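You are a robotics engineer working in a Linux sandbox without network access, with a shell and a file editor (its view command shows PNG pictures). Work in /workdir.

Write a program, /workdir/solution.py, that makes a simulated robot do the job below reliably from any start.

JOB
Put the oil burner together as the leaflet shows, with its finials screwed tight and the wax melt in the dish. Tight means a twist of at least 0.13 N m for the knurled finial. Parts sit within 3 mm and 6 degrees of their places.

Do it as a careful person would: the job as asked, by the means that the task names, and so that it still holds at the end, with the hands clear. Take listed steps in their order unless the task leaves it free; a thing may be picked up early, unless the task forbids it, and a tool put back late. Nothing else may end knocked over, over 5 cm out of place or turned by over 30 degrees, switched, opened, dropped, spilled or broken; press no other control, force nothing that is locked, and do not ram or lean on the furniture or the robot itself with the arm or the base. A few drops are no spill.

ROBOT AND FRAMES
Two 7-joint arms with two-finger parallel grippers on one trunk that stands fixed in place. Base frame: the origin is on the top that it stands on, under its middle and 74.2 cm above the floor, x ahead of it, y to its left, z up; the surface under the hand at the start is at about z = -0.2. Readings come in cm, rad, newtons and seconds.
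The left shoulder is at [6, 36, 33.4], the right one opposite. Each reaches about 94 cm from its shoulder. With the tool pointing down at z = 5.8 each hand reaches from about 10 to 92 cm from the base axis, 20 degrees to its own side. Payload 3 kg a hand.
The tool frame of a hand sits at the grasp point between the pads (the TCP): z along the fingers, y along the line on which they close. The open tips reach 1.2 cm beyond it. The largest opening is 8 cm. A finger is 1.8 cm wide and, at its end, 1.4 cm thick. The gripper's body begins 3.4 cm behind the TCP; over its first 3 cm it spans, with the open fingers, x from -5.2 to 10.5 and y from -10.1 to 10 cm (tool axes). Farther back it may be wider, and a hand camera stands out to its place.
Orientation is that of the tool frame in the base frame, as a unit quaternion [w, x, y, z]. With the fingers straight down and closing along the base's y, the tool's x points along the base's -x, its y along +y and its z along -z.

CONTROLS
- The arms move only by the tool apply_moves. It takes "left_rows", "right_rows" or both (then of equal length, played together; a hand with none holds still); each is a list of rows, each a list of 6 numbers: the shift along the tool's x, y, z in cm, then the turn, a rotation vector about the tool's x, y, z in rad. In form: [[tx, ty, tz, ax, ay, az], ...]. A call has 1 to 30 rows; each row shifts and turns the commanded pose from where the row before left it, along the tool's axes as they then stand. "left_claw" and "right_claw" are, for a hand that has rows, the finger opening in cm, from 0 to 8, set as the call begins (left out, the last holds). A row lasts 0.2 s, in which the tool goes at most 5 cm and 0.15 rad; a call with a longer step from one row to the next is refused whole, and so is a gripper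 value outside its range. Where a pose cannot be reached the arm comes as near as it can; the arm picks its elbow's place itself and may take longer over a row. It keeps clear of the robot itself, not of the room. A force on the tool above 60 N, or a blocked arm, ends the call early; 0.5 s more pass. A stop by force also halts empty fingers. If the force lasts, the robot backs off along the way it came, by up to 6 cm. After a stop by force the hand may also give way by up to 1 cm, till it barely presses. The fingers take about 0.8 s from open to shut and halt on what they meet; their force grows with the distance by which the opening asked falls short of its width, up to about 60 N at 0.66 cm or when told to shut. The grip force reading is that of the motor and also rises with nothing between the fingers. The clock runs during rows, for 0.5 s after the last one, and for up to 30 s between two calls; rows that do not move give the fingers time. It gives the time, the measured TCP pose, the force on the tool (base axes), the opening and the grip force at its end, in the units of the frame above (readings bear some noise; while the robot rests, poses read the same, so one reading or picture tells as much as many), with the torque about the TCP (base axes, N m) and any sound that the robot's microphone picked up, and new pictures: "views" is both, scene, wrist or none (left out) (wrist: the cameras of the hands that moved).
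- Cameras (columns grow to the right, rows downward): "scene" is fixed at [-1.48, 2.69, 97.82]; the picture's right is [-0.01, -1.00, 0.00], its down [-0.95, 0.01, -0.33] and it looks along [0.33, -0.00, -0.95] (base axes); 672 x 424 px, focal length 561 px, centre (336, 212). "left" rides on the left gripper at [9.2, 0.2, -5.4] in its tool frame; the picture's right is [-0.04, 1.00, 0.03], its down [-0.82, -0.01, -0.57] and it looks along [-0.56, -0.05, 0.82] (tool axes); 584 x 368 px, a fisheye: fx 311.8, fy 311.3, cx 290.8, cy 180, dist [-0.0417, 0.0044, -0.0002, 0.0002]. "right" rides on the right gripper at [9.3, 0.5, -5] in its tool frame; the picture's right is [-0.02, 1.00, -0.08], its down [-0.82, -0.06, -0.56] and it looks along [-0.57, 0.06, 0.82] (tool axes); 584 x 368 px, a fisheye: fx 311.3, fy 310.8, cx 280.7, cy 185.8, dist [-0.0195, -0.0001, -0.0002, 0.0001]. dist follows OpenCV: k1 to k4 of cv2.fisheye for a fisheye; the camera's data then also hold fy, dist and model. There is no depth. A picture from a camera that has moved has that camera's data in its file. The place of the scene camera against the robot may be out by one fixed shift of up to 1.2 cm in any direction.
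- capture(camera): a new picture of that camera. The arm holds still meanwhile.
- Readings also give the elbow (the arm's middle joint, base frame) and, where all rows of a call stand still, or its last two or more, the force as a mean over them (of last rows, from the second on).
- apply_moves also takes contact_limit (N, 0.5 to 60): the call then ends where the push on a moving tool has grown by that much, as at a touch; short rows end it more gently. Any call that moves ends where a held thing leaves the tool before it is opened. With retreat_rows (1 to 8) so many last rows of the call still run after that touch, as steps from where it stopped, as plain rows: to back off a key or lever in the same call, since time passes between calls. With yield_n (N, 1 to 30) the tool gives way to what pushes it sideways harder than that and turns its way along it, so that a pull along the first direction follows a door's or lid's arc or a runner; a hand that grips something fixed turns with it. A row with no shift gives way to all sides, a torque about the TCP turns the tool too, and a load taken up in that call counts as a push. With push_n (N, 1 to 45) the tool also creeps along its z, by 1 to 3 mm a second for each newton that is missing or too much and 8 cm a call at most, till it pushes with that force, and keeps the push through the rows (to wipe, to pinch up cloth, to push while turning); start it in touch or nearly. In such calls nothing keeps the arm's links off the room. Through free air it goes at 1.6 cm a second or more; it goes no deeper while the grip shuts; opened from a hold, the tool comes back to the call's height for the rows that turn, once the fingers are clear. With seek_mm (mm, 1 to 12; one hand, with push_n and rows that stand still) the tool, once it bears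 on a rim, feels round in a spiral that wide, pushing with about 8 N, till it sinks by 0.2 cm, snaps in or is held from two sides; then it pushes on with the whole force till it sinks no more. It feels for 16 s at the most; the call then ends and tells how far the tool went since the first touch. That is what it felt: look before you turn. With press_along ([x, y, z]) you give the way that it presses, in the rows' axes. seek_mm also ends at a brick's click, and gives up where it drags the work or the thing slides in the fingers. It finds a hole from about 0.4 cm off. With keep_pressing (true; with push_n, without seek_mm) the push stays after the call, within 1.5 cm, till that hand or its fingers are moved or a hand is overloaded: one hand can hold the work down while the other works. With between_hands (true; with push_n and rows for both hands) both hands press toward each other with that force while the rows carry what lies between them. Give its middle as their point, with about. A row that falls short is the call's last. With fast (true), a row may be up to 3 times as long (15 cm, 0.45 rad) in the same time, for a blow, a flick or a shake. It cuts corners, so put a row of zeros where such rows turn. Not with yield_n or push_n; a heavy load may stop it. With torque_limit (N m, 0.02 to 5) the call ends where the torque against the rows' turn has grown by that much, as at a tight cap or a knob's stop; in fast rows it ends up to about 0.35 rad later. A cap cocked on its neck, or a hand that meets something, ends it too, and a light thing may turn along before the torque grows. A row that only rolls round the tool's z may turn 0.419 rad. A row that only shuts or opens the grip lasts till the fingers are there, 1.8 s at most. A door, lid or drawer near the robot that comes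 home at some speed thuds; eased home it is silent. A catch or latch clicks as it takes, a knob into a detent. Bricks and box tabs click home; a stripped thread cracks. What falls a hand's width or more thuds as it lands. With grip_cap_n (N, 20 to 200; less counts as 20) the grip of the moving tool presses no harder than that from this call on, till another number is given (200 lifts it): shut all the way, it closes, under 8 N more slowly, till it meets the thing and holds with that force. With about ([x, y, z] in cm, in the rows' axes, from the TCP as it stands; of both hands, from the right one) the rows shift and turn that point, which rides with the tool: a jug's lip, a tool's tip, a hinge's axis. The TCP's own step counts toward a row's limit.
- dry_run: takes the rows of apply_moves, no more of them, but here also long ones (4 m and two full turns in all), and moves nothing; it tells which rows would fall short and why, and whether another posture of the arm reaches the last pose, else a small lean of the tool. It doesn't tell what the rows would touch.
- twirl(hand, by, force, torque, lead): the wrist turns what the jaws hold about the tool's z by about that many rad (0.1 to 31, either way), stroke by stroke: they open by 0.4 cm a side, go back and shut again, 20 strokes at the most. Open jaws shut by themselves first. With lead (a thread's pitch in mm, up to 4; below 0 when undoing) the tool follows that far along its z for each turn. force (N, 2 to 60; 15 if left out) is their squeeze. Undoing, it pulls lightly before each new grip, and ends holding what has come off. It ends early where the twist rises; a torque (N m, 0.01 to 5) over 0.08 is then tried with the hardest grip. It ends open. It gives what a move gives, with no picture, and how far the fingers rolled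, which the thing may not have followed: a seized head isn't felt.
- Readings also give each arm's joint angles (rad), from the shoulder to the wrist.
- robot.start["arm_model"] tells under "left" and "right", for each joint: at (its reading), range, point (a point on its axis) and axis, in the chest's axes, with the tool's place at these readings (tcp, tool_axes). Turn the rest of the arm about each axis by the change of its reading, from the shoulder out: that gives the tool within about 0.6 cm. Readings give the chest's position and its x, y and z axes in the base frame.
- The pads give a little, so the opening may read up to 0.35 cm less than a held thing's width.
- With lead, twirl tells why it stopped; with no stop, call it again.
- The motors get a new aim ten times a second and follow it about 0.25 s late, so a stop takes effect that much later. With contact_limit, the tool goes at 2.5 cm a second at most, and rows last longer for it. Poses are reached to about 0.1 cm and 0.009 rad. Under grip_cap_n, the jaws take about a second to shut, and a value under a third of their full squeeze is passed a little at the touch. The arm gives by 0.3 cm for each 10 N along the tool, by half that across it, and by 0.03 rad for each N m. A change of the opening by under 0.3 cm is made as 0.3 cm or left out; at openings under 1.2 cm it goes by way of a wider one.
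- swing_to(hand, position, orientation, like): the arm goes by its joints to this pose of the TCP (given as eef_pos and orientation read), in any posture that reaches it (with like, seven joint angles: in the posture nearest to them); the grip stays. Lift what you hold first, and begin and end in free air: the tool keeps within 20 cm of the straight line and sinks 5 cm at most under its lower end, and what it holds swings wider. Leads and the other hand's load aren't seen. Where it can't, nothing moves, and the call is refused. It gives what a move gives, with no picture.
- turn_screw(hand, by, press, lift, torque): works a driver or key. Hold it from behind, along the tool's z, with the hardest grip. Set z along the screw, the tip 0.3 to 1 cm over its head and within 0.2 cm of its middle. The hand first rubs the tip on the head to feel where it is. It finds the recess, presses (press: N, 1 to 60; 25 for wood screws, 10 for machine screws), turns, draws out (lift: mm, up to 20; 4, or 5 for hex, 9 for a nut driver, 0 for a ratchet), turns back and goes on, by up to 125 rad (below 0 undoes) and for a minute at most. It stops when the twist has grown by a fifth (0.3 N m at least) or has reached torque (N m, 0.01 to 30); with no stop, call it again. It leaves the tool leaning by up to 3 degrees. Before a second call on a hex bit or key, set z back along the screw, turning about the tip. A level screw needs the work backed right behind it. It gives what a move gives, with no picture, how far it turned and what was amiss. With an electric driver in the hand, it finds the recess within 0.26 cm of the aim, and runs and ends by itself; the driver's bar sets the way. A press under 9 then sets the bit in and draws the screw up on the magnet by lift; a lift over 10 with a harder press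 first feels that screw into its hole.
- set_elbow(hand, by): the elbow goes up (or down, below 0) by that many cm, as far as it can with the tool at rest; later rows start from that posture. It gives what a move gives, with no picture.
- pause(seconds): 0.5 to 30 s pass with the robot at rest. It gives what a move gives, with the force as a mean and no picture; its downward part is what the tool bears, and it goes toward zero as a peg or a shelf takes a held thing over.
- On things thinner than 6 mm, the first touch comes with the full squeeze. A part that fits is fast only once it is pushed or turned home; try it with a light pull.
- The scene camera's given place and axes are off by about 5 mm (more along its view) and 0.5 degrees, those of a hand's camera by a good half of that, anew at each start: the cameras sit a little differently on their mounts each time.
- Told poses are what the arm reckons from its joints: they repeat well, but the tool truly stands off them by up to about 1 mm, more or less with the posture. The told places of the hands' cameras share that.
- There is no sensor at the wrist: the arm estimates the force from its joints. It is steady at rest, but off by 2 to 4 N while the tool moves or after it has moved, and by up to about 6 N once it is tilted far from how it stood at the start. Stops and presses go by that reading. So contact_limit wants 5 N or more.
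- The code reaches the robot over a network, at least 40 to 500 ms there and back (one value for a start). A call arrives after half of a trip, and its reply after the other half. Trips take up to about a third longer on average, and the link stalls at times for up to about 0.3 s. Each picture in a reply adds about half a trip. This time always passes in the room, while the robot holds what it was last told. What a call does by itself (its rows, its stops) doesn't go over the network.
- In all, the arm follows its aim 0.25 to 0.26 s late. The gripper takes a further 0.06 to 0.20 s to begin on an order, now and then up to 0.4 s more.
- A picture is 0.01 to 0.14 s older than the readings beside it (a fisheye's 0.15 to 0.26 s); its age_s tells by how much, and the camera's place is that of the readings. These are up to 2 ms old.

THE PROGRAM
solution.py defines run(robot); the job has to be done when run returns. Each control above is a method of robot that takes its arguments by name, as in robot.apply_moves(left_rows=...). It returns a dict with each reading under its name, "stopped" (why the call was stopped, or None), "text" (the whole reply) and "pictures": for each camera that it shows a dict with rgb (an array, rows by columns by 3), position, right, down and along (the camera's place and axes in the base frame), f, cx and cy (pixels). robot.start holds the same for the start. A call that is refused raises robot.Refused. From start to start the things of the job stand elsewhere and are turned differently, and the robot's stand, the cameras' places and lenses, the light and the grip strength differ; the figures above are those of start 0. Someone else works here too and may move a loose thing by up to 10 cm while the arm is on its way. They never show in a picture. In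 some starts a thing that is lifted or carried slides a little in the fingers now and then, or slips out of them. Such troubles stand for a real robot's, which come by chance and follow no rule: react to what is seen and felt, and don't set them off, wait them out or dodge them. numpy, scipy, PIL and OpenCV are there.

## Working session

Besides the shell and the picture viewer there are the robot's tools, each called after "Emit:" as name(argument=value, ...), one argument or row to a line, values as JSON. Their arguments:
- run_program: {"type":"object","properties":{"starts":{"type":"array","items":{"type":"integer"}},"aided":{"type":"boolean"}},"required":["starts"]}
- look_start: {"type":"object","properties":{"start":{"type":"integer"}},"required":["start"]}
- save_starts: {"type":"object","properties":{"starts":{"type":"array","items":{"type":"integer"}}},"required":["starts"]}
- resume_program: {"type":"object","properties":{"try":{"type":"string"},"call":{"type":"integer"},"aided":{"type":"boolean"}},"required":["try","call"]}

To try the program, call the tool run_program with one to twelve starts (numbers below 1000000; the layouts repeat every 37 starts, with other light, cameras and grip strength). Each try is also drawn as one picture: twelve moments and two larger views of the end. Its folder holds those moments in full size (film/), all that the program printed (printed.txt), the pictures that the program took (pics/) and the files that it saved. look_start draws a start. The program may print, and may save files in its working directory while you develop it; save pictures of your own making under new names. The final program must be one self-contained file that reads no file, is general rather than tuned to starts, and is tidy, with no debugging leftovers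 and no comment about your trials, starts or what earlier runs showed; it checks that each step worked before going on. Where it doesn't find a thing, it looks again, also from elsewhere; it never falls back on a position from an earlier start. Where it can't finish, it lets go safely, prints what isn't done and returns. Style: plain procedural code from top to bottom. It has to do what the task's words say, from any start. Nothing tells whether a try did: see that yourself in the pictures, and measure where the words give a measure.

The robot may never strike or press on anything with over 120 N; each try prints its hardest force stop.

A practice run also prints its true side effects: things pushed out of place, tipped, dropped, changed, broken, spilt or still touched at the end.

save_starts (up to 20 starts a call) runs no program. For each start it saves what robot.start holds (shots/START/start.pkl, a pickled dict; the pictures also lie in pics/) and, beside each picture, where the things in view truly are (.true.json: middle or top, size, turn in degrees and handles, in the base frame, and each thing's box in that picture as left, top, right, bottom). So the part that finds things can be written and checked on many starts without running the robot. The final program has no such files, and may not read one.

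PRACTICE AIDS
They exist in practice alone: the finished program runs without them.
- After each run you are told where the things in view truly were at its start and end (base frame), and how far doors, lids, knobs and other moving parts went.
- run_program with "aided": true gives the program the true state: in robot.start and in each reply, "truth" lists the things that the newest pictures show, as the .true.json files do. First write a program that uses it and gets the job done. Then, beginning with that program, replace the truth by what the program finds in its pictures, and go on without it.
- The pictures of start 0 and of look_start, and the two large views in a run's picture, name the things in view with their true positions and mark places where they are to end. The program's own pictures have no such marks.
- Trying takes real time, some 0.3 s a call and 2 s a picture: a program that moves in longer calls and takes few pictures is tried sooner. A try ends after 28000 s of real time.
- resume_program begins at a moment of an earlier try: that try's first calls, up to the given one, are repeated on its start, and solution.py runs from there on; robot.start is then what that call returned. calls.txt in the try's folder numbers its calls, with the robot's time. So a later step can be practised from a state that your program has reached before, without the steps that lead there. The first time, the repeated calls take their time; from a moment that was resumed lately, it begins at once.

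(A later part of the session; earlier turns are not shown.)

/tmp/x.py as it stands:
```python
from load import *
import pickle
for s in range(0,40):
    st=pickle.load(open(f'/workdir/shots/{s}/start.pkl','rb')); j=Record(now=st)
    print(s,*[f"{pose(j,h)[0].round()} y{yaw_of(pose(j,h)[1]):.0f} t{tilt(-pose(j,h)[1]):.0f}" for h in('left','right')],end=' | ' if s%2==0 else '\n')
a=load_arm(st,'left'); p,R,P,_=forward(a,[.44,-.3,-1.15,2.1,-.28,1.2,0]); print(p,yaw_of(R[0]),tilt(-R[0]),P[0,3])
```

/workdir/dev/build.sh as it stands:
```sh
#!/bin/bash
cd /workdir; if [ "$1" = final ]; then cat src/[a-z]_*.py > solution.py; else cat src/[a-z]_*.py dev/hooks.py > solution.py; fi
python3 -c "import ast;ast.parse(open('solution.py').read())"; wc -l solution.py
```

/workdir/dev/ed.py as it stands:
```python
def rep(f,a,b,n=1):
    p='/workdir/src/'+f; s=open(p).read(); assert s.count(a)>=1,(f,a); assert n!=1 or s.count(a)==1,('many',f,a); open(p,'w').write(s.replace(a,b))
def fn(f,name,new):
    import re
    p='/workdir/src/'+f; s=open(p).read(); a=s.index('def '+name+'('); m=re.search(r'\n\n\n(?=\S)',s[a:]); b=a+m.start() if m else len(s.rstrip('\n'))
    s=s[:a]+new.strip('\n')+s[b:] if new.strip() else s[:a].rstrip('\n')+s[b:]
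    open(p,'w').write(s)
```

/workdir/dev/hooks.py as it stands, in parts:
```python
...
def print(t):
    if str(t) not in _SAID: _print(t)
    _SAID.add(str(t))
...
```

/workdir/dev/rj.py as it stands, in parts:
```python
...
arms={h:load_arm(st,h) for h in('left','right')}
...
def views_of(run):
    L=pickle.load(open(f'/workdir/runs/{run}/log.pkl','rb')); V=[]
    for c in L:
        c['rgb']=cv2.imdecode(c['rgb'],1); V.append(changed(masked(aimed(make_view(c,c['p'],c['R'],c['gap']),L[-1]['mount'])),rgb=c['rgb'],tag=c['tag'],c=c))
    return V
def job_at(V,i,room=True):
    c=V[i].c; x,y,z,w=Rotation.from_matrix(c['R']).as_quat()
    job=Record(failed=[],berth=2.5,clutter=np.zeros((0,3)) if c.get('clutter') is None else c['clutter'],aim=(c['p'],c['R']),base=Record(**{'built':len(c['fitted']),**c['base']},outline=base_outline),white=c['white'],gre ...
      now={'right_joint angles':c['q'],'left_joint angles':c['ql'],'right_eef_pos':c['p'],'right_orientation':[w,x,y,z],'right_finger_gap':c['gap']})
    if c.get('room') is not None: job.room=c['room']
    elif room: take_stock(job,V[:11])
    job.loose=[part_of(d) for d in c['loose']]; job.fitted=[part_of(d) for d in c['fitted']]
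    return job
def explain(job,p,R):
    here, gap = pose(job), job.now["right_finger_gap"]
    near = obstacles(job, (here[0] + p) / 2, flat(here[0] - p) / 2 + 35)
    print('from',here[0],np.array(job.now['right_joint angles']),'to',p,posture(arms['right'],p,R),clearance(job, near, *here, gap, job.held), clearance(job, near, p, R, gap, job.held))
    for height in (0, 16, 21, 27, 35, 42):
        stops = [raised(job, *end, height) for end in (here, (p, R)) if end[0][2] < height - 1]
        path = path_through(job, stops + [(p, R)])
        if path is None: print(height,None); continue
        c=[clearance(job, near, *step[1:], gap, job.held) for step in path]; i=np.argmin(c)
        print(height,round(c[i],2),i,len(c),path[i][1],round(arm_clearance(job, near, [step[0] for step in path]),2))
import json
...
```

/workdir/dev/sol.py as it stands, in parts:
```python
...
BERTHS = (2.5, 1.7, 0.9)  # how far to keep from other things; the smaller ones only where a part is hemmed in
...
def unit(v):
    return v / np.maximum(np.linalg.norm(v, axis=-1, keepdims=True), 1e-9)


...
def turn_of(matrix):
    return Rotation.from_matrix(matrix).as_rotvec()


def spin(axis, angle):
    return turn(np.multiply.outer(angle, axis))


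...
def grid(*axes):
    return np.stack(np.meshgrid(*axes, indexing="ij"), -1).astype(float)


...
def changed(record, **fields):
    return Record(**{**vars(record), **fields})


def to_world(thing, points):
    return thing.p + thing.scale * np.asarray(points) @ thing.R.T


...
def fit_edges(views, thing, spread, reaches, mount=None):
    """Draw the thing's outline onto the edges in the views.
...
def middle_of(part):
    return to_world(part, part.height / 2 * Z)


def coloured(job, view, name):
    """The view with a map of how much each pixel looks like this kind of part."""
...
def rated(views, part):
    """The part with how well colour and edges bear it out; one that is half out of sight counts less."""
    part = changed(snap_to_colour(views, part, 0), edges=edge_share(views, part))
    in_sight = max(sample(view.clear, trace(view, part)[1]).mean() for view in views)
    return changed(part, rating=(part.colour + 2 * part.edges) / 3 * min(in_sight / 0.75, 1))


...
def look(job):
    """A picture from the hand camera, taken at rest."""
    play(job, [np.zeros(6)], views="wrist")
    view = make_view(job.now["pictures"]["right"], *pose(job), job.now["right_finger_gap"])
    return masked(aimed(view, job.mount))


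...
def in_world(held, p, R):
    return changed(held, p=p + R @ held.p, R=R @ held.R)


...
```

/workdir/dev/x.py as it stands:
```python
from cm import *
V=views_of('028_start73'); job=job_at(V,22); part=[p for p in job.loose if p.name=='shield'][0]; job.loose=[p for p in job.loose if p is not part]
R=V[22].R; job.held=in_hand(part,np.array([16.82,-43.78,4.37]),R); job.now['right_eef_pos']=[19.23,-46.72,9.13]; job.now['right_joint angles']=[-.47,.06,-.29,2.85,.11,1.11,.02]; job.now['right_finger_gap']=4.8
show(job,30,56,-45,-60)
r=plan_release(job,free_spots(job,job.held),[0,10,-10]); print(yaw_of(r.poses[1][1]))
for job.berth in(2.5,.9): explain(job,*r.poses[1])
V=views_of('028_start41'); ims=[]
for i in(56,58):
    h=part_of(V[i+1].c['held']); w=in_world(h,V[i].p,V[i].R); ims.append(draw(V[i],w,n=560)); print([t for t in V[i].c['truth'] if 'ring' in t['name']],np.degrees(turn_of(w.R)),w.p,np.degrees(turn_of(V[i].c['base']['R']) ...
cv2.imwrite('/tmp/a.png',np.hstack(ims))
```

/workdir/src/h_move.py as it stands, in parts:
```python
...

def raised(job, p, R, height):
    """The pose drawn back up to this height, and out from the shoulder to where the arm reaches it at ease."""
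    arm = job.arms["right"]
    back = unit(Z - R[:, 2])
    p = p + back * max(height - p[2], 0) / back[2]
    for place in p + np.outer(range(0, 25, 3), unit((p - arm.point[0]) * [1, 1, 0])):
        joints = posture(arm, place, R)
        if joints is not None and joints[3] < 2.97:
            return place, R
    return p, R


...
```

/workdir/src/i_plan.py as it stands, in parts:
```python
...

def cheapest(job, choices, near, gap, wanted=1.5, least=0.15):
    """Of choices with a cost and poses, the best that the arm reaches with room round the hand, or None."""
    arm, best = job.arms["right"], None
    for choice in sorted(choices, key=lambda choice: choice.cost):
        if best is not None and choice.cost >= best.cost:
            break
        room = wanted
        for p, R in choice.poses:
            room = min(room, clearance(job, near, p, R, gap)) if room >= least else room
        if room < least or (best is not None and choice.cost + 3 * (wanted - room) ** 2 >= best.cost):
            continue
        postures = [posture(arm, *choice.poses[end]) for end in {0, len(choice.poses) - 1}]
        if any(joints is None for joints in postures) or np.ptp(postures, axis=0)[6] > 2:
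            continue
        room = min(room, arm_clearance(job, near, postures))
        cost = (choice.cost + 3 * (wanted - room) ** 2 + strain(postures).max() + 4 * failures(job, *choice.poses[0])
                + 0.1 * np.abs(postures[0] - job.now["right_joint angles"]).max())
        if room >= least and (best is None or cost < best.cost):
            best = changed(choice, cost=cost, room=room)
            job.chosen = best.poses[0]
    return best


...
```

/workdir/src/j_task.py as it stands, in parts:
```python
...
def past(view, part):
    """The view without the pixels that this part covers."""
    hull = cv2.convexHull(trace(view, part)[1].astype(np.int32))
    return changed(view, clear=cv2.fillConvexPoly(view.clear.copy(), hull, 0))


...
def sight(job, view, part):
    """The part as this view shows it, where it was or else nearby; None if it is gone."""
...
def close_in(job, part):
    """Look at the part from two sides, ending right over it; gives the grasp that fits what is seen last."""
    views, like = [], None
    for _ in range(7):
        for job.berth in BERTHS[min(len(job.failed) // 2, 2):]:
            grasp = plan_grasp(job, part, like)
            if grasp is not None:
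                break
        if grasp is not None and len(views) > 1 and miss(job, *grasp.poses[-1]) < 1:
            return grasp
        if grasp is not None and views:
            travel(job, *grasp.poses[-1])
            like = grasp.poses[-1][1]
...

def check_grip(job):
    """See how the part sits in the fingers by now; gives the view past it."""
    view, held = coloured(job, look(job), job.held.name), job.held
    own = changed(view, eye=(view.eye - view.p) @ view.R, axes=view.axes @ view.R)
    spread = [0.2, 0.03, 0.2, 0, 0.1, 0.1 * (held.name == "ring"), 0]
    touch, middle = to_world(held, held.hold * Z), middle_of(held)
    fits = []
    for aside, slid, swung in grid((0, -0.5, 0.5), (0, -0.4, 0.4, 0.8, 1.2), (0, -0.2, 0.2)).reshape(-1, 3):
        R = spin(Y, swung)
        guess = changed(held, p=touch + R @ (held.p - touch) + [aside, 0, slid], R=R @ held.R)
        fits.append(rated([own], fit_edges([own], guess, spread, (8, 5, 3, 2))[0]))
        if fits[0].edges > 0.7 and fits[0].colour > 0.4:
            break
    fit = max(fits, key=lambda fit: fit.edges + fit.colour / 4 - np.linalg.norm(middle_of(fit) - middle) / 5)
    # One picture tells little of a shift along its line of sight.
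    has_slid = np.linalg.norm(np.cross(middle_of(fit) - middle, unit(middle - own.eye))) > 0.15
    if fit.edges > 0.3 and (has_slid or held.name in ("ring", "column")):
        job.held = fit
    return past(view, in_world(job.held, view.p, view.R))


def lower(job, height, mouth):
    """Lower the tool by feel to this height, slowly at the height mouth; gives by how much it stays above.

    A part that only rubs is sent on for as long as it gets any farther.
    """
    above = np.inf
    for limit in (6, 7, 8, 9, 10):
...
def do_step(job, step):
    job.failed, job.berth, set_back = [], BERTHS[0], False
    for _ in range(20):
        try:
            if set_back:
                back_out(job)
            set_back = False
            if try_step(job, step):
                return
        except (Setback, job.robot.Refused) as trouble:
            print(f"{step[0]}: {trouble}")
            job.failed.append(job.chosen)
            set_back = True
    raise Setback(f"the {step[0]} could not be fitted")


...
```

View /tmp/a.png

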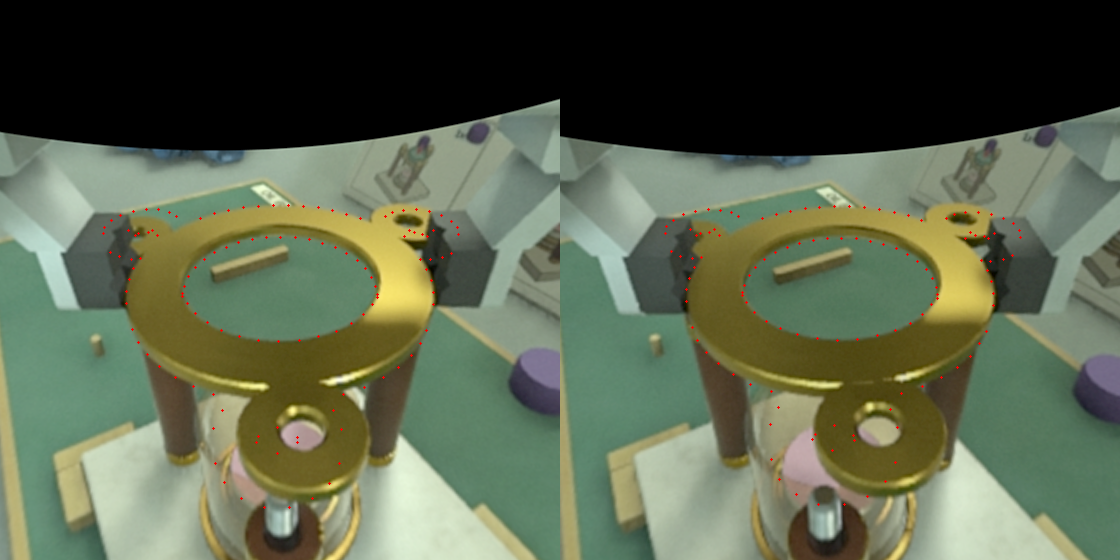

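```bash
cd /workdir && cat src/e_find.py; cat dev/hooks.py
```

```text
# ---------------------------------------------------------------- finding parts

def floor_height(job, points, margin=0.0):
    """The height of the table, the board or the base's plate under these points."""
    local = to_local(job.base, points)[..., :2]
    off_board = (np.abs(local - [BOARD_AHEAD, 0]) > BOARD_HALF + margin).any(-1)
    off_plate = (np.abs(local) > PLATE_HALF + margin).any(-1)
    return job.base.p[2] - job.base.scale * (PLATE_THICK * off_plate + BOARD_THICK * off_board)


def on_floor(job, points):
    return points * [1, 1, 0] + floor_height(job, points)[..., None] * Z


def middle_of(part):
    return to_world(part, part.height / 2 * Z)


def coloured(job, view, name):
    """The view with a map of how much each pixel looks like this kind of part."""
    kind, tint = KINDS[name], view.tint - job.white
    if kind.hue is None:
        # The glass only warms what lies behind it; across the board's green, table and board read alike.
        warmth = tint @ unit(job.green[::-1] * [-1, 1]) / kind.vivid
        colour = np.clip(warmth, -1, 2.5)
    else:
        hue = np.degrees(np.arctan2(tint[..., 1:], tint[..., :1]))
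        off = np.abs((hue - kind.hue + 180) % 360 - 180).min(2)
        colour = np.clip(2 * flat(tint) / kind.vivid - 1, 0, 1) * np.clip((32 - off) / 14, 0, 1)
    colour = colour.astype(np.float32)
    tone = np.dstack([view.tone, 2 * colour]) if kind.hue is None else view.tone
    return changed(view, colour=colour, tone=tone)


def outside_by(part, points):
    """Roughly how far these points lie outside the part's material."""
    local = to_local(part, points)
    sideways = flat(local) - part.radius
    if part.name == "ring":
        lugs = flat(local[..., None, :] - ROD_CIRCLE * around(3)).min(-1) - LUG_RADIUS
        sideways = np.minimum(np.maximum(sideways, part.bore - flat(local)), lugs)
    return np.maximum(sideways, np.abs(local[..., 2] - part.height / 2) - part.height / 2)


def resting_poses(name, scale, fallen):
    """The ways in which such a part may rest on a floor, with its middle over the origin."""
    kind = KINDS[name]
    if name == "ring":
        foot = (0 if fallen else RAIL_HEIGHT) * Z
        return [make_part(name, foot, R, scale) for R in spin(Z, np.radians(np.arange(0, 120, 10)))]
    if fallen and kind.height > 4:
        return [make_part(name, kind.radius * Z - kind.height / 2 * R[:, 2], R, scale)
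                for R in turn(around(24)[:12] * np.pi / 2)]
    return [make_part(name, np.zeros(3), np.eye(3), scale)]


def colour_guesses(job, views, name, corner, far_corner, count, fallen=False):
    """The poses in this area that best match the part's colour, the best first."""
    cell = 0.3
    points = on_floor(job, grid(*[np.arange(a - 7, b + 7, cell) for a, b in zip(corner[:2], far_corner)], 0)[:, :, 0])
    window = grid(np.arange(-23, 24) * cell, np.arange(-23, 24) * cell, 0)[:, :, 0]
    maps = [view.colour for view in views]
    if name == "shield":
        maps = [np.clip(colour, -0.5, 1) * (cv2.dilate(colour, np.ones((5, 5))) < 2.3) for colour in maps]
    poses, slices, scores = resting_poses(name, job.base.scale, fallen), {}, []
    for pose in poses:
        shares = (0.2, 0.5, 0.8) if pose.height > 4 else (0.55,) if name in ("finial", "melt") else (0.9,)
        heights = {round(to_world(pose, share * pose.height * Z)[2], 2) for share in shares}
        score = 0.0
        for height in heights:
            if height not in slices:
                colour, seen = mean_over_views(views, maps, points + height * Z)
                slices[height] = colour * np.minimum(seen / min(len(views), 2), 1)
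            distance = outside_by(pose, window + height * Z)
            inside, halo = distance < 0, (distance > 0.4) & (distance < 1.2)
            if name == "shield":
                inside &= distance > -0.6
            sides = [halo & (window @ side > 0) for side in around(4)]
            score = score + np.array([cv2.filter2D(slices[height], -1, inside / inside.sum() - side / side.sum())
                                      for side in sides])
        scores.append(score.min(0) / len(heights))
    best, which = np.max(scores, 0), np.argmax(scores, 0)
    peaks = 23 + np.argwhere(((best == ndimage.maximum_filter(best, 9)) & (best > 0.06))[23:-23, 23:-23])
    peaks = sorted(map(tuple, peaks), key=lambda at: -best[at])[:count]
    return [changed(poses[which[at]], p=poses[which[at]].p + points[at]) for at in peaks]


def snap_to_colour(views, part, reach):
    """The part shifted to where its colour best fills its silhouette, with that contrast."""
    span = np.linspace(-reach, reach, 2 * int(reach / 0.15) + 1)
    shifts = grid(span, span, 0).reshape(-1, 3)
    total, seen = np.zeros(len(shifts)), 5.0
    for view in views:
        points, spots, normals = trace(view, part)
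        beyond = ((spots - spots[:, None]) * normals[:, None]).sum(2)
        way = 1.0 * (beyond.max(1) < 0.7) - (beyond.min(1) > -0.7)
        outward = 2.5 * (way[:, None] * normals)[way != 0]
        spots = pixels(view, to_world(part, points[way != 0]) + shifts[:, None])
        contrast = np.tanh((sample(view.colour, spots - outward) - sample(view.colour, spots + outward)) / 0.4)
        clear = sample(view.clear, spots)
        total, seen = total + (contrast * clear).sum(1), seen + clear.sum(1)
    score = total / seen
    return changed(part, p=part.p + shifts[score.argmax()], colour=score.max())


def best_views(views, point, count):
    """The nearest views that show this point, if any do."""
    showing = [view for view in views if sample(view.clear, pixels(view, point[None]))[0] > 0.5] or views
    return sorted(showing, key=lambda view: np.linalg.norm(view.eye - point))[:count]


def turned_about_middle(part, vector):
    middle = middle_of(part)
    return changed(part, p=middle + turn(vector) @ (part.p - middle), R=turn(vector) @ part.R)


def rated(views, part):
    """The part with how well colour and edges bear it out; one that is half out of sight counts less."""
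    part = changed(snap_to_colour(views, part, 0), edges=edge_share(views, part))
    in_sight = max(sample(view.clear, trace(view, part)[1]).mean() for view in views)
    return changed(part, rating=(part.colour + 2 * part.edges) / 3 * min(in_sight / 0.75, 1))


def at_rest(part):
    """The plain resting pose from which the part was fitted, brought under where it is now."""
    return changed(part.rest, p=part.rest.p + (middle_of(part) - middle_of(part.rest)) * [1, 1, 0])


def may_rest(job, part):
    """Whether the part could stay like this: it lies, or there is a step for it to lean on."""
    under = middle_of(part) + (part.radius + 0.5) * around(12)
    on_cleats = np.abs(to_local(job.base, under)[:, :2]).max(1).min() < PLATE_HALF + 1.5
    return tilt(part.R) > 70 or part.name == "ring" or on_cleats or np.ptp(floor_height(job, under)) > 0.1


def refine(job, views, guess, thorough):
    """The part's pose by its edges: as guessed if that fits, else leaning or fallen."""
    views = best_views(views, middle_of(guess), 4)
    guess = changed(guess, rest=changed(guess, rest=None))
    is_ring = guess.name == "ring"
    level, _ = fit_edges(views, guess, [0.3, 0.3, 0.3 * is_ring, 0, 0, 0.2, 0], (5, 3, 2, 2))
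    fits = [rated(views, level)]
    leans = [np.zeros(3)]
    if thorough:
        leans += list(around(6) * min(0.4, 1.2 / guess.height))
        if guess.name in ("finial", "melt"):
            leans += [axis * angle for axis in around(8) for angle in (1.0, 1.6, 2.1)]
    for lean in leans:
        free = snap_to_colour(views, turned_about_middle(level, lean), 0.45)
        free, _ = fit_edges(views, free, [0.5] * 3 + [0.25] * 3 + [0], (7, 5, 3, 2, 2))
        if np.linalg.norm(free.p - level.p) > 0.25 or tilt(level.R.T @ free.R) > 8:
            fits.append(rated(views, free))
    return max(fits, key=lambda fit: fit.rating - (0 if fit is fits[0] else 0.05 if may_rest(job, fit) else 0.22))


def search(job, views, name, corner, far_corner, fallen=False):
    """What looks like this kind of part in this area, the best first."""
    wanted = KINDS[name].count
    count = 25 if fallen or name == "shield" else wanted + 8
    guesses = colour_guesses(job, views, name, corner, far_corner, count, fallen)
    guesses = [snap_to_colour(best_views(views, middle_of(guess), 5), guess, 1.2) for guess in guesses]
    guesses = sorted(guesses, key=lambda guess: -guess.colour)[:wanted + 3]
    found = [refine(job, views, guess, False) for guess in guesses if guess.colour > 0.2]
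    return sorted(found, key=lambda part: -part.rating)


# ---- DEV HOOKS
import pickle, time, traceback
np.set_printoptions(precision=2, suppress=True, linewidth=200)
_LOG, _TXT, _J = [], [], [None]
_NAMES = {'cup': 'candle cup', 'tea light': 'tea light', 'shield': 'wind shield', 'ring': 'dish ring', 'column': 'wooden column', 'dish': 'ceramic dish', 'melt': 'wax melt', 'finial': 'finial'}
def _say(*a):
    _TXT.append(f"{_J[0].now['clock']:.0f} " + ' '.join(f'{x:.2f}' if isinstance(x, (float, np.floating)) else str(x) for x in a))
def _err(part):
    T = [t for t in _J[0].now.get('truth') or [] if _NAMES[part.name] in t['name']]
    m = middle_of(part); s = f"{part.name}{m} t{tilt(part.R):.0f} c{getattr(part,'colour',0):.2f} e{getattr(part,'edges',0):.2f}"
    if not T: return s
    t = min(T, key=lambda t: np.linalg.norm(m - t['centre'])); return s + f" err{m - t['centre']} T{t['tilt']}"
def _wrap(name, after):
    f = globals()[name]
    def g(job, *a, **k):
        _J[0] = job; before = dict(vars(job))
        try: r = f(job, *a, **k)
        except Setback as e:
            if not getattr(e, 'said', 0): _say('SETBACK', name, e); e.said = 1
            raise
        after(job, r, before, *a, **k); return r
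    globals()[name] = g
def _plain(x): return {k: v for k, v in vars(x).items() if k not in ('outline', 'rest', 'seen')} if x is not None else None
def _look(job, v, b):
    c = dict(job.now['pictures']['right']); c['rgb'] = cv2.imencode('.png', c['rgb'])[1]
    c.update(p=v.p, R=v.R, gap=v.gap, truth=job.now.get('truth'), mount=job.mount, base=_plain(job.base), held=_plain(job.held), clock=job.now['clock'],
             room=job.room, clutter=getattr(job,"clutter",None), white=getattr(job, 'white', None), green=getattr(job, 'green', None), q=job.now['right_joint angles'], ql=job.now['left_joint angles'],
             tag=[f.name for f in traceback.extract_stack() if f.name not in ('g', '_look')][-1], loose=[_plain(p) for p in job.loose], fitted=[_plain(p) for p in job.fitted])
    _LOG.append(c)
def _world(job, h):
    p, R = pose(job); return changed(h, p=p + R @ h.p, R=R @ h.R)
def _play(job, r, b, rows, hand='right', **k):
    t = job.now['text']
    if r or 'out of reach' in t or 'heard' in t or 'seek_mm' in k:
        _say('  stop', pose(job)[0], job.now['right_wrist_force'], list(k), [l[:110] for l in t.split('\n') if not l.startswith(('left_', 'right_', 'chest', 'clock', 'right joints', 'left joints', 'stops so', 'stopped in'))])
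_wrap('look', _look); _wrap('play', _play)
_wrap('take_stock', lambda job, r, b, v: _say('stock #%d' % len(_LOG), job.base.p, job.base.scale, job.mount, *['\n     ' + _err(p) for p in job.loose]))
_wrap('sight', lambda job, r, b, v, p: _say('  sight #%d' % (len(_LOG) - 1), r and _err(r)))
_wrap('close_in', lambda job, r, b, p: _say('GRASP', _err(p), 'direct', r.direct, 'room', r.room, 'tilt', tilt(-r.poses[0][1]), 'cost', r.cost))
_wrap('square_up', lambda job, r, b: _say('  square', r, b['held'].p))
_wrap('take_hold', lambda job, r, b, p, g: _say('  held', job.now['right_finger_gap'], _err(_world(job, job.held))))
_wrap('check_grip', lambda job, r, b: _say('  grip #%d' % (len(_LOG) - 1), job.held.p - b['held'].p, np.degrees(turn_of(job.held.R @ b['held'].R.T)), _err(_world(job, job.held))))
_wrap('follow_base', lambda job, r, b, v: _say('  base', job.base is not b['base'], job.base.p - b['base'].p, edge_share(v, job.base)))
_wrap('lower', lambda job, r, b, *a: _say('  lower', r))
_wrap('see_seat', lambda job, r, b, s, *a: _say('SEAT #%d' % (len(_LOG) - 1), r and (r.seated, getattr(r,'seen',r).p - seat_of(job, s).p, _err(getattr(r,'seen',r)))))
_wrap('set_aside', lambda job, r, b: _say('ASIDE', _err(job.loose[-1])))
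_wrap('screw_down', lambda job, r, b, s: _say('SCREWED'))
_wrap('falls_short', lambda job, r, b, rows: r and _say('  SHORT', job.robot.dry_run(right_rows=np.array(rows[:30]).tolist())['text'][20:170]))
_wrap('travel', lambda job, r, b, p, R: None)
_wrap('back_out', lambda job, r, b: None)
_wrap('try_step', lambda job, r, b, s: None)
_TR = []
class _Proxy:
    def __init__(self, r): self._r = r
    def __getattr__(self, n):
        f = getattr(self._r, n)
        if n in ('start', 'Refused'): return f
        def g(**k):
            r = f(**k); rows = np.array(k.get('right_rows') or [[0] * 6])
            who = [x.name for x in traceback.extract_stack() if x.name not in ('g', 'play', 'slide')][-2:]
            if 'right_eef_pos' in r:
                _TR.append(f"{len(_TR) + 1} {r['clock']:.1f} {'/'.join(who)} {n if n != 'apply_moves' else ''} {len(rows)}{rows.sum(0)} { {a: b for a, b in k.items() if 'rows' not in a} } p{np.array(r['right_eef_pos'])} q{np.array(r['right_joint angles'])} F{np.array(r['right_wrist_force'])} M{np.array(r['right_moment'])} g{r['right_finger_gap']} "
                    + str([l[:160] for l in r['text'].split('\n') if not l.startswith(('left_', 'right_', 'chest', 'clock', 'right joints', 'left joints', 'stops so', 'stopped in'))]) + (' STOP ' + str(r['stopped'])[:70] if r['stopped'] else ''))
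            return r
        return g
_print, _SAID = print, set()
def print(t):
    if str(t) not in _SAID: _print(t)
    _SAID.add(str(t))
_run = run
def run(robot):
    try: _run(_Proxy(robot))
    except Exception: _say(traceback.format_exc()); _print('EXC', traceback.format_exc()[-150:])
    finally:
        open('trace.txt', 'w').write('\n'.join(_TR) + '\n'); open('log.txt', 'w').write('\n'.join(_TXT) + '\n')
        _print('fitted', len(_J[0].fitted), 'clock', _J[0].now['clock'], 'cpu', round(time.process_time()))
        pickle.dump(_LOG, open('log.pkl', 'wb'))
```

```bash
cd /workdir/dev && cat > e1.py <<'EOF'
from ed import *
fn('j_task.py','check_grip','''
def check_grip(job):
    """See how the part sits in the fingers by now; gives the view past it."""
    view, held = coloured(job, look(job), job.held.name), job.held
    own = changed(view, eye=(view.eye - view.p) @ view.R, axes=view.axes @ view.R)
    spread = [0.2, 0.03, 0.2, 0, 0.1, 0.1 * (held.name == "ring"), 0]
    touch, middle = to_world(held, held.hold * Z), middle_of(held)

    def fit_from(guess):
        return rated([own], fit_edges([own], guess, spread, (8, 5, 3, 2))[0])

    fits = []
    for aside, slid, swung in grid((0, -0.5, 0.5), (0, -0.4, 0.4, 0.8, 1.2), (0, -0.2, 0.2)).reshape(-1, 3):
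        R = spin(Y, swung)
        fits.append(fit_from(changed(held, p=touch + R @ (held.p - touch) + [aside, 0, slid], R=R @ held.R)))
        if fits[0].edges > 0.7 and fits[0].colour > 0.4:
            break
    fit = max(fits, key=lambda fit: fit.edges + fit.colour / 4 - np.linalg.norm(middle_of(fit) - middle) / 5)
    if held.name == "ring":
        fits = [fit_from(changed(fit, R=fit.R @ R)) for R in spin(Z, np.linspace(-0.3, 0.3, 11))]
        fit = max(fits, key=lambda fit: fit.rating)
    # One picture tells little of a shift along its line of sight.
    has_slid = np.linalg.norm(np.cross(middle_of(fit) - middle, unit(middle - own.eye))) > 0.15
    if fit.edges > 0.3 and (has_slid or held.name in ("ring", "column")):
        job.held = fit
    return past(view, in_world(job.held, view.p, view.R))
''')
EOF
python3 e1.py; ./build.sh; head -20 prep.py; cat cm.py | head -40
```

```text
1712 solution.py
from load import *
from data import *
from mont import mont
CAL=pickle.load(open('/workdir/dev/calib.pkl','rb'))
def prep(s,left=True):
    L=pickle.load(open(glob.glob(f'/workdir/runs/01[12]_start{s}')[0]+'/log.pkl','rb'))
    white,m,p,R,sc=CAL[s]; base=Record(p=p,R=R,scale=sc,outline=base_outline,built=0); V=[]
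    mk=lambda c,m: changed(masked(aimed(make_view(c,c['p'],c['R'],c['gap']),m)),tag=c['tag'].replace('light','tea light'),rgb=c['rgb'],hand=c['hand'])
    V=[mk(c,m) for c in L if c['hand']=='right']
    if left:
        W=[mk(c,np.zeros(6)) for c in L if c['hand']=='left']; wl=median_tint(W,grid(np.arange(7,14),np.arange(-20,21),-.4))
        b,ml=calibrate(W,base); ml[:3]+=(base.p-b.p)@W[0].R
        V+=[changed(masked(aimed(v,ml)),tint=v.tint-wl+white) for v in W[1:3]]
    return V,base,white,truth(L)
def crop(v,target,half,n=300):
    z=unit(np.array(target,float)-v.eye); x=unit(np.cross(z,Z)); y=np.cross(z,x)
    g=np.linspace(-half,half,n); P=np.array(target)+g[None,:,None]*x+g[:,None,None]*y
    uv=pixels(v,P).astype(np.float32)
    im=cv2.remap(v.rgb,uv[...,0],uv[...,1],cv2.INTER_CUBIC)[...,::-1].copy()
    im=(255*(im/255.)**.7).astype(np.uint8)
from rj import *
def show(job,x0=9,x1=56,y0=-43.5,y1=-67):
    H={}
    for x,y,z in job.clutter: H[x,y]=max(H.get((x,y),0),z)
    for y in np.arange(y0,y1,-1.5): print(f'{y:6}',''.join(f'{H[x,y]:3.0f}' if (x,y) in H else '  .' for x in np.arange(x0,x1,1.5)))
def table(job,part,step=10):
  near=obstacles(job,part.p,40,but=part); foot=flat(near[:,:3]-arms['right'].point[0])<1
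  for yaw in range(-90,270,step):
    row=[]
    for pitch in range(-70,71,step):
        g=grasp_pose(job,part,yaw,pitch)
        if g is None: continue
        p,R,l=g; q=posture(arms['right'],p,R)
        if q is None: continue
        c=min(clearance(job,near[foot],p-b*R[:,2],R,opening_for(part)) for b in(0,3,6.5)); c2=min(clearance(job,near[~foot],p-b*R[:,2],R,opening_for(part)) for b in(0,3,6.5))
        if c>-.5 and c2>-.5: row.append(f"{pitch}:{c:.1f}/{c2:.1f}/a{arm_clearance(job,near,q):.1f}/q4={q[3]:.2f},q7={q[6]:.1f}{'' if posture(arms['right'],p-HOVER*R[:,2],R) is not None else 'X'}")
    if row: print(yaw,*row)
```

```bash
cd /workdir/dev && cat load.py | head; cat > g1.py <<'EOF'
from rj import *
import load,glob,time
G=check_grip.__globals__
for run in sorted(glob.glob('/workdir/runs/'+sys.argv[1])):
    run=os.path.basename(run)
    try: V=views_of(run)
    except Exception: continue
    for i,v in enumerate(V[:-1]):
        if v.tag=='check_grip' and v.c['held']['name']=='ring':
            job=job_at(V,i); G['look']=lambda job:v; old=job.held; t=time.time(); check_grip(job); new=job.held
            nxt=V[i+1].c['held']
            print(run,i,'e%.2f c%.2f'%(new.edges,new.colour),np.degrees(turn_of(old.R.T@new.R)).round(1),(new.p-old.p).round(2),nxt and ('was e%.2f'%nxt['edges'],np.degrees(turn_of(nxt['R'].T@new.R)).round(1)),'%.1fs'%(time.time()-t))
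EOF
python3 g1.py '028_*' | cut -c1-200 | head -50
```

```text
import glob,types,sys,time
m=types.ModuleType('sol'); src=''.join(open(f).read() for f in sorted(glob.glob('/workdir/src/[a-z]_*.py')))
if open('/workdir/dev/sol.py').read()!=src: open('/workdir/dev/sol.py','w').write(src)
from sol import *
np.set_printoptions(precision=2,suppress=True,linewidth=220)
028_start111 44 e0.75 c0.80 [-0.1 -0.1  0.1] [-0.02 -0.04 -0.09] None 0.2s
028_start112 48 e0.64 c0.69 [ 0.6  0.3 -0.1] [-0.04 -0.03 -0.02] None 0.8s
028_start113 47 e0.74 c0.75 [ 0.5  0.2 -0.2] [ 0.01  0.02 -0.07] None 0.2s
028_start114 47 e0.70 c0.81 [-0.4 -0.2  0.4] [ 0.    0.01 -0.  ] None 0.8s
028_start115 52 e0.78 c0.75 [-0.1 -1.2  0.2] [-0.   -0.01 -0.05] None 0.2s
028_start116 45 e0.67 c0.66 [0.2 0.1 0.3] [-0.    0.   -0.01] None 0.8s
028_start117 43 e0.62 c0.69 [-0.1 -0.1 -0.3] [ 0.01 -0.01 -0.03] None 0.8s
028_start118 43 e0.69 c0.71 [-0.1  0.1 -0. ] [ 0.02 -0.01  0.03] None 0.9s
028_start119 46 e0.64 c0.72 [ 0.2 -0.1  0. ] [ 0.03  0.01 -0.04] None 0.9s
028_start120 45 e0.65 c0.74 [-0.  -0.5  0.4] [-0.   -0.04 -0.06] None 0.8s
028_start41 56 e0.68 c0.71 [-0.  -0.2  4.4] [-0.04 -0.    0.28] ('was e0.51', array([-0. , -0.7,  5.2])) 0.8s
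028_start41 57 e0.70 c0.66 [ 0.  -0.4  5.3] [ 0.01  0.   -0.07] ('was e0.53', array([-0. , -1.9,  5.5])) 0.9s
028_start41 58 e0.68 c0.66 [-0.1 -2.   9.2] [-0.03 -0.   -0.1 ] ('was e0.53', array([-0. , -0.4,  9.4])) 0.8s
028_start41 59 e0.65 c0.69 [ 0.  -0.4  9.7] [-0.05  0.   -0.02] ('was e0.52', array([-0. , -1.3, 10.6])) 0.8s
028_start41 60 e0.75 c0.71 [-0.4  6.6 12.5] [-0.19  0.01 -0.03] ('was e0.47', array([-0.6, -1.1, 10.6])) 0.9s
028_start41 61 e0.68 c0.67 [-0.9 -9.2 10.6] [ 0.   -0.02  0.08] ('was e0.50', array([-0. , -0.1, 10.6])) 0.9s
028_start41 62 e0.64 c0.65 [ 0.1  5.5 12. ] [-0.56 -0.    0.15] None 0.8s
028_start41 77 e0.75 c0.65 [-0.3  0.2 -0.5] [ 0.03 -0.02 -0.1 ] None 0.2s
028_start41 80 e0.71 c0.64 [-0.1  0.  -0.1] [ 0.01  0.01 -0.03] None 0.2s
```

```bash
cd /workdir/dev && cat > e1.py <<'EOF'
from ed import *
rep('h_move.py','''def raised(job, p, R, height):
    """The pose drawn back up to this height, and out from the shoulder to where the arm reaches it at ease."""
    arm = job.arms["right"]
    back = unit(Z - R[:, 2])
''','''def raised(job, p, R, height, backward=1.0):
    """The pose drawn back up to this height, and out from the shoulder to where the arm reaches it at ease."""
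    arm = job.arms["right"]
    back = unit(Z - backward * R[:, 2])
''')
rep('h_move.py','''    for height in (0, 16, 21, 27, 35, 42):
        stops = [raised(job, *end, height) for end in (here, (p, R)) if end[0][2] < height - 1]
''','''    for backward, height in grid((1, 0, 8), (0, 16, 21, 27, 35, 42)).reshape(-1, 2):
        if best is not None and height == 0:
            break
        stops = [raised(job, *end, height, backward) for end in (here, (p, R)) if end[0][2] < height - 1]
''')
rep('j_task.py','for job.berth in BERTHS[min(len(job.failed) // 2, 2):]:','for job.berth in berths(job):')
rep('j_task.py','''            job.failed.append(job.chosen)
            set_back = True
''','''            job.failed.append(job.chosen)
            job.berth, set_back = min(job.berth, berths(job)[0]), True
''')
rep('i_plan.py','''def cheapest(''','''def berths(job):
    """The distances to keep from other things, the widest first; after setbacks the hand ventures closer."""
    return BERTHS[min(len(job.failed) // 2, len(BERTHS) - 1):]


def cheapest(''')
EOF
python3 e1.py; sed -i 's/    for height in (0, 16, 21, 27, 35, 42):/    for bk,height in grid((1,0,8),(0, 16, 21, 27, 35, 42)).reshape(-1,2):/; s/raised(job, \*end, height)/raised(job, *end, height,bk)/; s/print(height,round/print(bk,height,round/' rj.py; head -6 x.py > x2.py; python3 x2.py | cut -c1-200 | head -70
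```

```text
 -45.0   .  .  .  .  .  .  .  .  .  .  .  .  .  .  .  .  .  .
 -46.5   .  .  .  .  .  .  .  .  .  .  .  . 10 10 10 10 10  .
 -48.0   .  .  .  .  .  .  .  . 18 18 16 13 10 10 10 10 10  .
 -49.5   .  .  .  .  .  . 21 21 18 18 16 13 10 10 10 10 10 10
 -51.0   .  .  .  .  . 16 27 27 27 18 15 13 10 10 10 10 10 10
 -52.5   .  .  .  .  . 16 27 27 27 27 16 15 10 10 10 10 10 10
 -54.0   .  .  .  .  .  . 27 27 27 27 27 27 13 10 10 10 10 10
 -55.5   .  .  .  .  .  .  . 27 27 27 27 27 27 10 10 10 10 10
 -57.0   .  .  .  .  .  .  . 27 27 27 27 27 27 10 10 10 10 10
 -58.5   .  .  .  .  .  .  . 27 27 27 27 27 27 10 10 10 10  .
-1.4827112005354337
from [ 19.23 -46.72   9.13] [-0.47  0.06 -0.29  2.85  0.11  1.11  0.02] to [ 28.93 -18.1    9.19] [0.32 0.25 0.12 2.54 0.36 1.2  0.2 ] 1.6975295380344253 1.599361412993194
1.0 0.0 -3.12 1 9 [ 25.03 -42.34   9.09] -7.67
1.0 16.0 -4.48 6 19 [ 27.54 -44.26  16.03] -6.06
1.0 21.0 -4.48 6 20 [ 28.75 -46.2   21.11] -1.02
1.0 27.0 -2.21 7 20 [ 33.38 -44.87  27.03] -0.97
1.0 35.0 0.63 2 21 [ 23.93 -52.27  24.65] -1.16
1.0 42.0 0.01 1 22 [ 23.21 -51.42  22.28] -1.82
0.0 0.0 -3.12 1 9 [ 25.03 -42.34   9.09] -7.67
0.0 16.0 -2.36 7 19 [ 27.24 -39.32  16.06] -5.77
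0.0 21.0 -1.2 7 19 [ 27.12 -39.18  21.27] -0.81
0.0 27.0 1.55 0 19 [ 19.23 -46.72  12.7 ] 1.2
0.0 35.0 1.52 0 19 [ 19.23 -46.72  14.3 ] 0.51
0.0 42.0 1.6 18 19 [ 28.93 -18.1    9.19] -0.05
8.0 0.0 -3.12 1 9 [ 25.03 -42.34   9.09] -7.67
8.0 16.0 -5.82 4 16 [ 29.94 -47.33  16.18] -5.68
8.0 21.0 -4.33 6 21 [ 33.17 -51.08  21.42] -1.95
8.0 27.0 -4.43 9 26 [ 39.68 -52.32  27.11] -2.39
8.0 35.0 -4.33 5 34 [ 31.82 -60.28  22.08] -2.7
42.0 None
from [ 19.23 -46.72   9.13] [-0.47  0.06 -0.29  2.85  0.11  1.11  0.02] to [ 28.93 -18.1    9.19] [0.32 0.25 0.12 2.54 0.36 1.2  0.2 ] 1.6975295380344253 1.599361412993194
1.0 0.0 -1.52 1 9 [ 25.03 -42.34   9.09] -6.07
1.0 16.0 -2.88 6 19 [ 27.54 -44.26  16.03] -4.46
1.0 21.0 -2.88 6 20 [ 28.75 -46.2   21.11] 0.58
1.0 27.0 -0.61 7 20 [ 33.38 -44.87  27.03] 0.63
1.0 35.0 1.6 20 21 [ 28.93 -18.1    9.19] 0.44
1.0 42.0 1.6 21 22 [ 28.93 -18.1    9.19] -0.22
0.0 0.0 -1.52 1 9 [ 25.03 -42.34   9.09] -6.07
0.0 16.0 -0.76 7 19 [ 27.24 -39.32  16.06] -4.17
0.0 21.0 0.4 7 19 [ 27.12 -39.18  21.27] 0.79
0.0 27.0 1.55 0 19 [ 19.23 -46.72  12.7 ] 2.8
0.0 35.0 1.52 0 19 [ 19.23 -46.72  14.3 ] 2.11
0.0 42.0 1.6 18 19 [ 28.93 -18.1    9.19] 1.55
8.0 0.0 -1.52 1 9 [ 25.03 -42.34   9.09] -6.07
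8.0 16.0 -4.22 4 16 [ 29.94 -47.33  16.18] -4.08
8.0 21.0 -2.73 6 21 [ 33.17 -51.08  21.42] -0.35
8.0 27.0 -2.83 9 26 [ 39.68 -52.32  27.11] -0.79
8.0 35.0 -2.73 5 34 [ 31.82 -60.28  22.08] -1.1
42.0 None
```

```bash
cd /workdir/dev && cat > e1.py <<'EOF'
from ed import *
rep('h_move.py','''grid((1, 0, 8), (0, 16, 21, 27, 35, 42)).reshape(-1, 2):
        if best is not None and height == 0:
            break
''','''grid((1, 0), (0, 16, 21, 27, 35, 42)).reshape(-1, 2):
''')
EOF
python3 e1.py; sed -i 's/grid((1,0,8)/grid((1,0)/' rj.py; ./build.sh
```

```text
1717 solution.py
```

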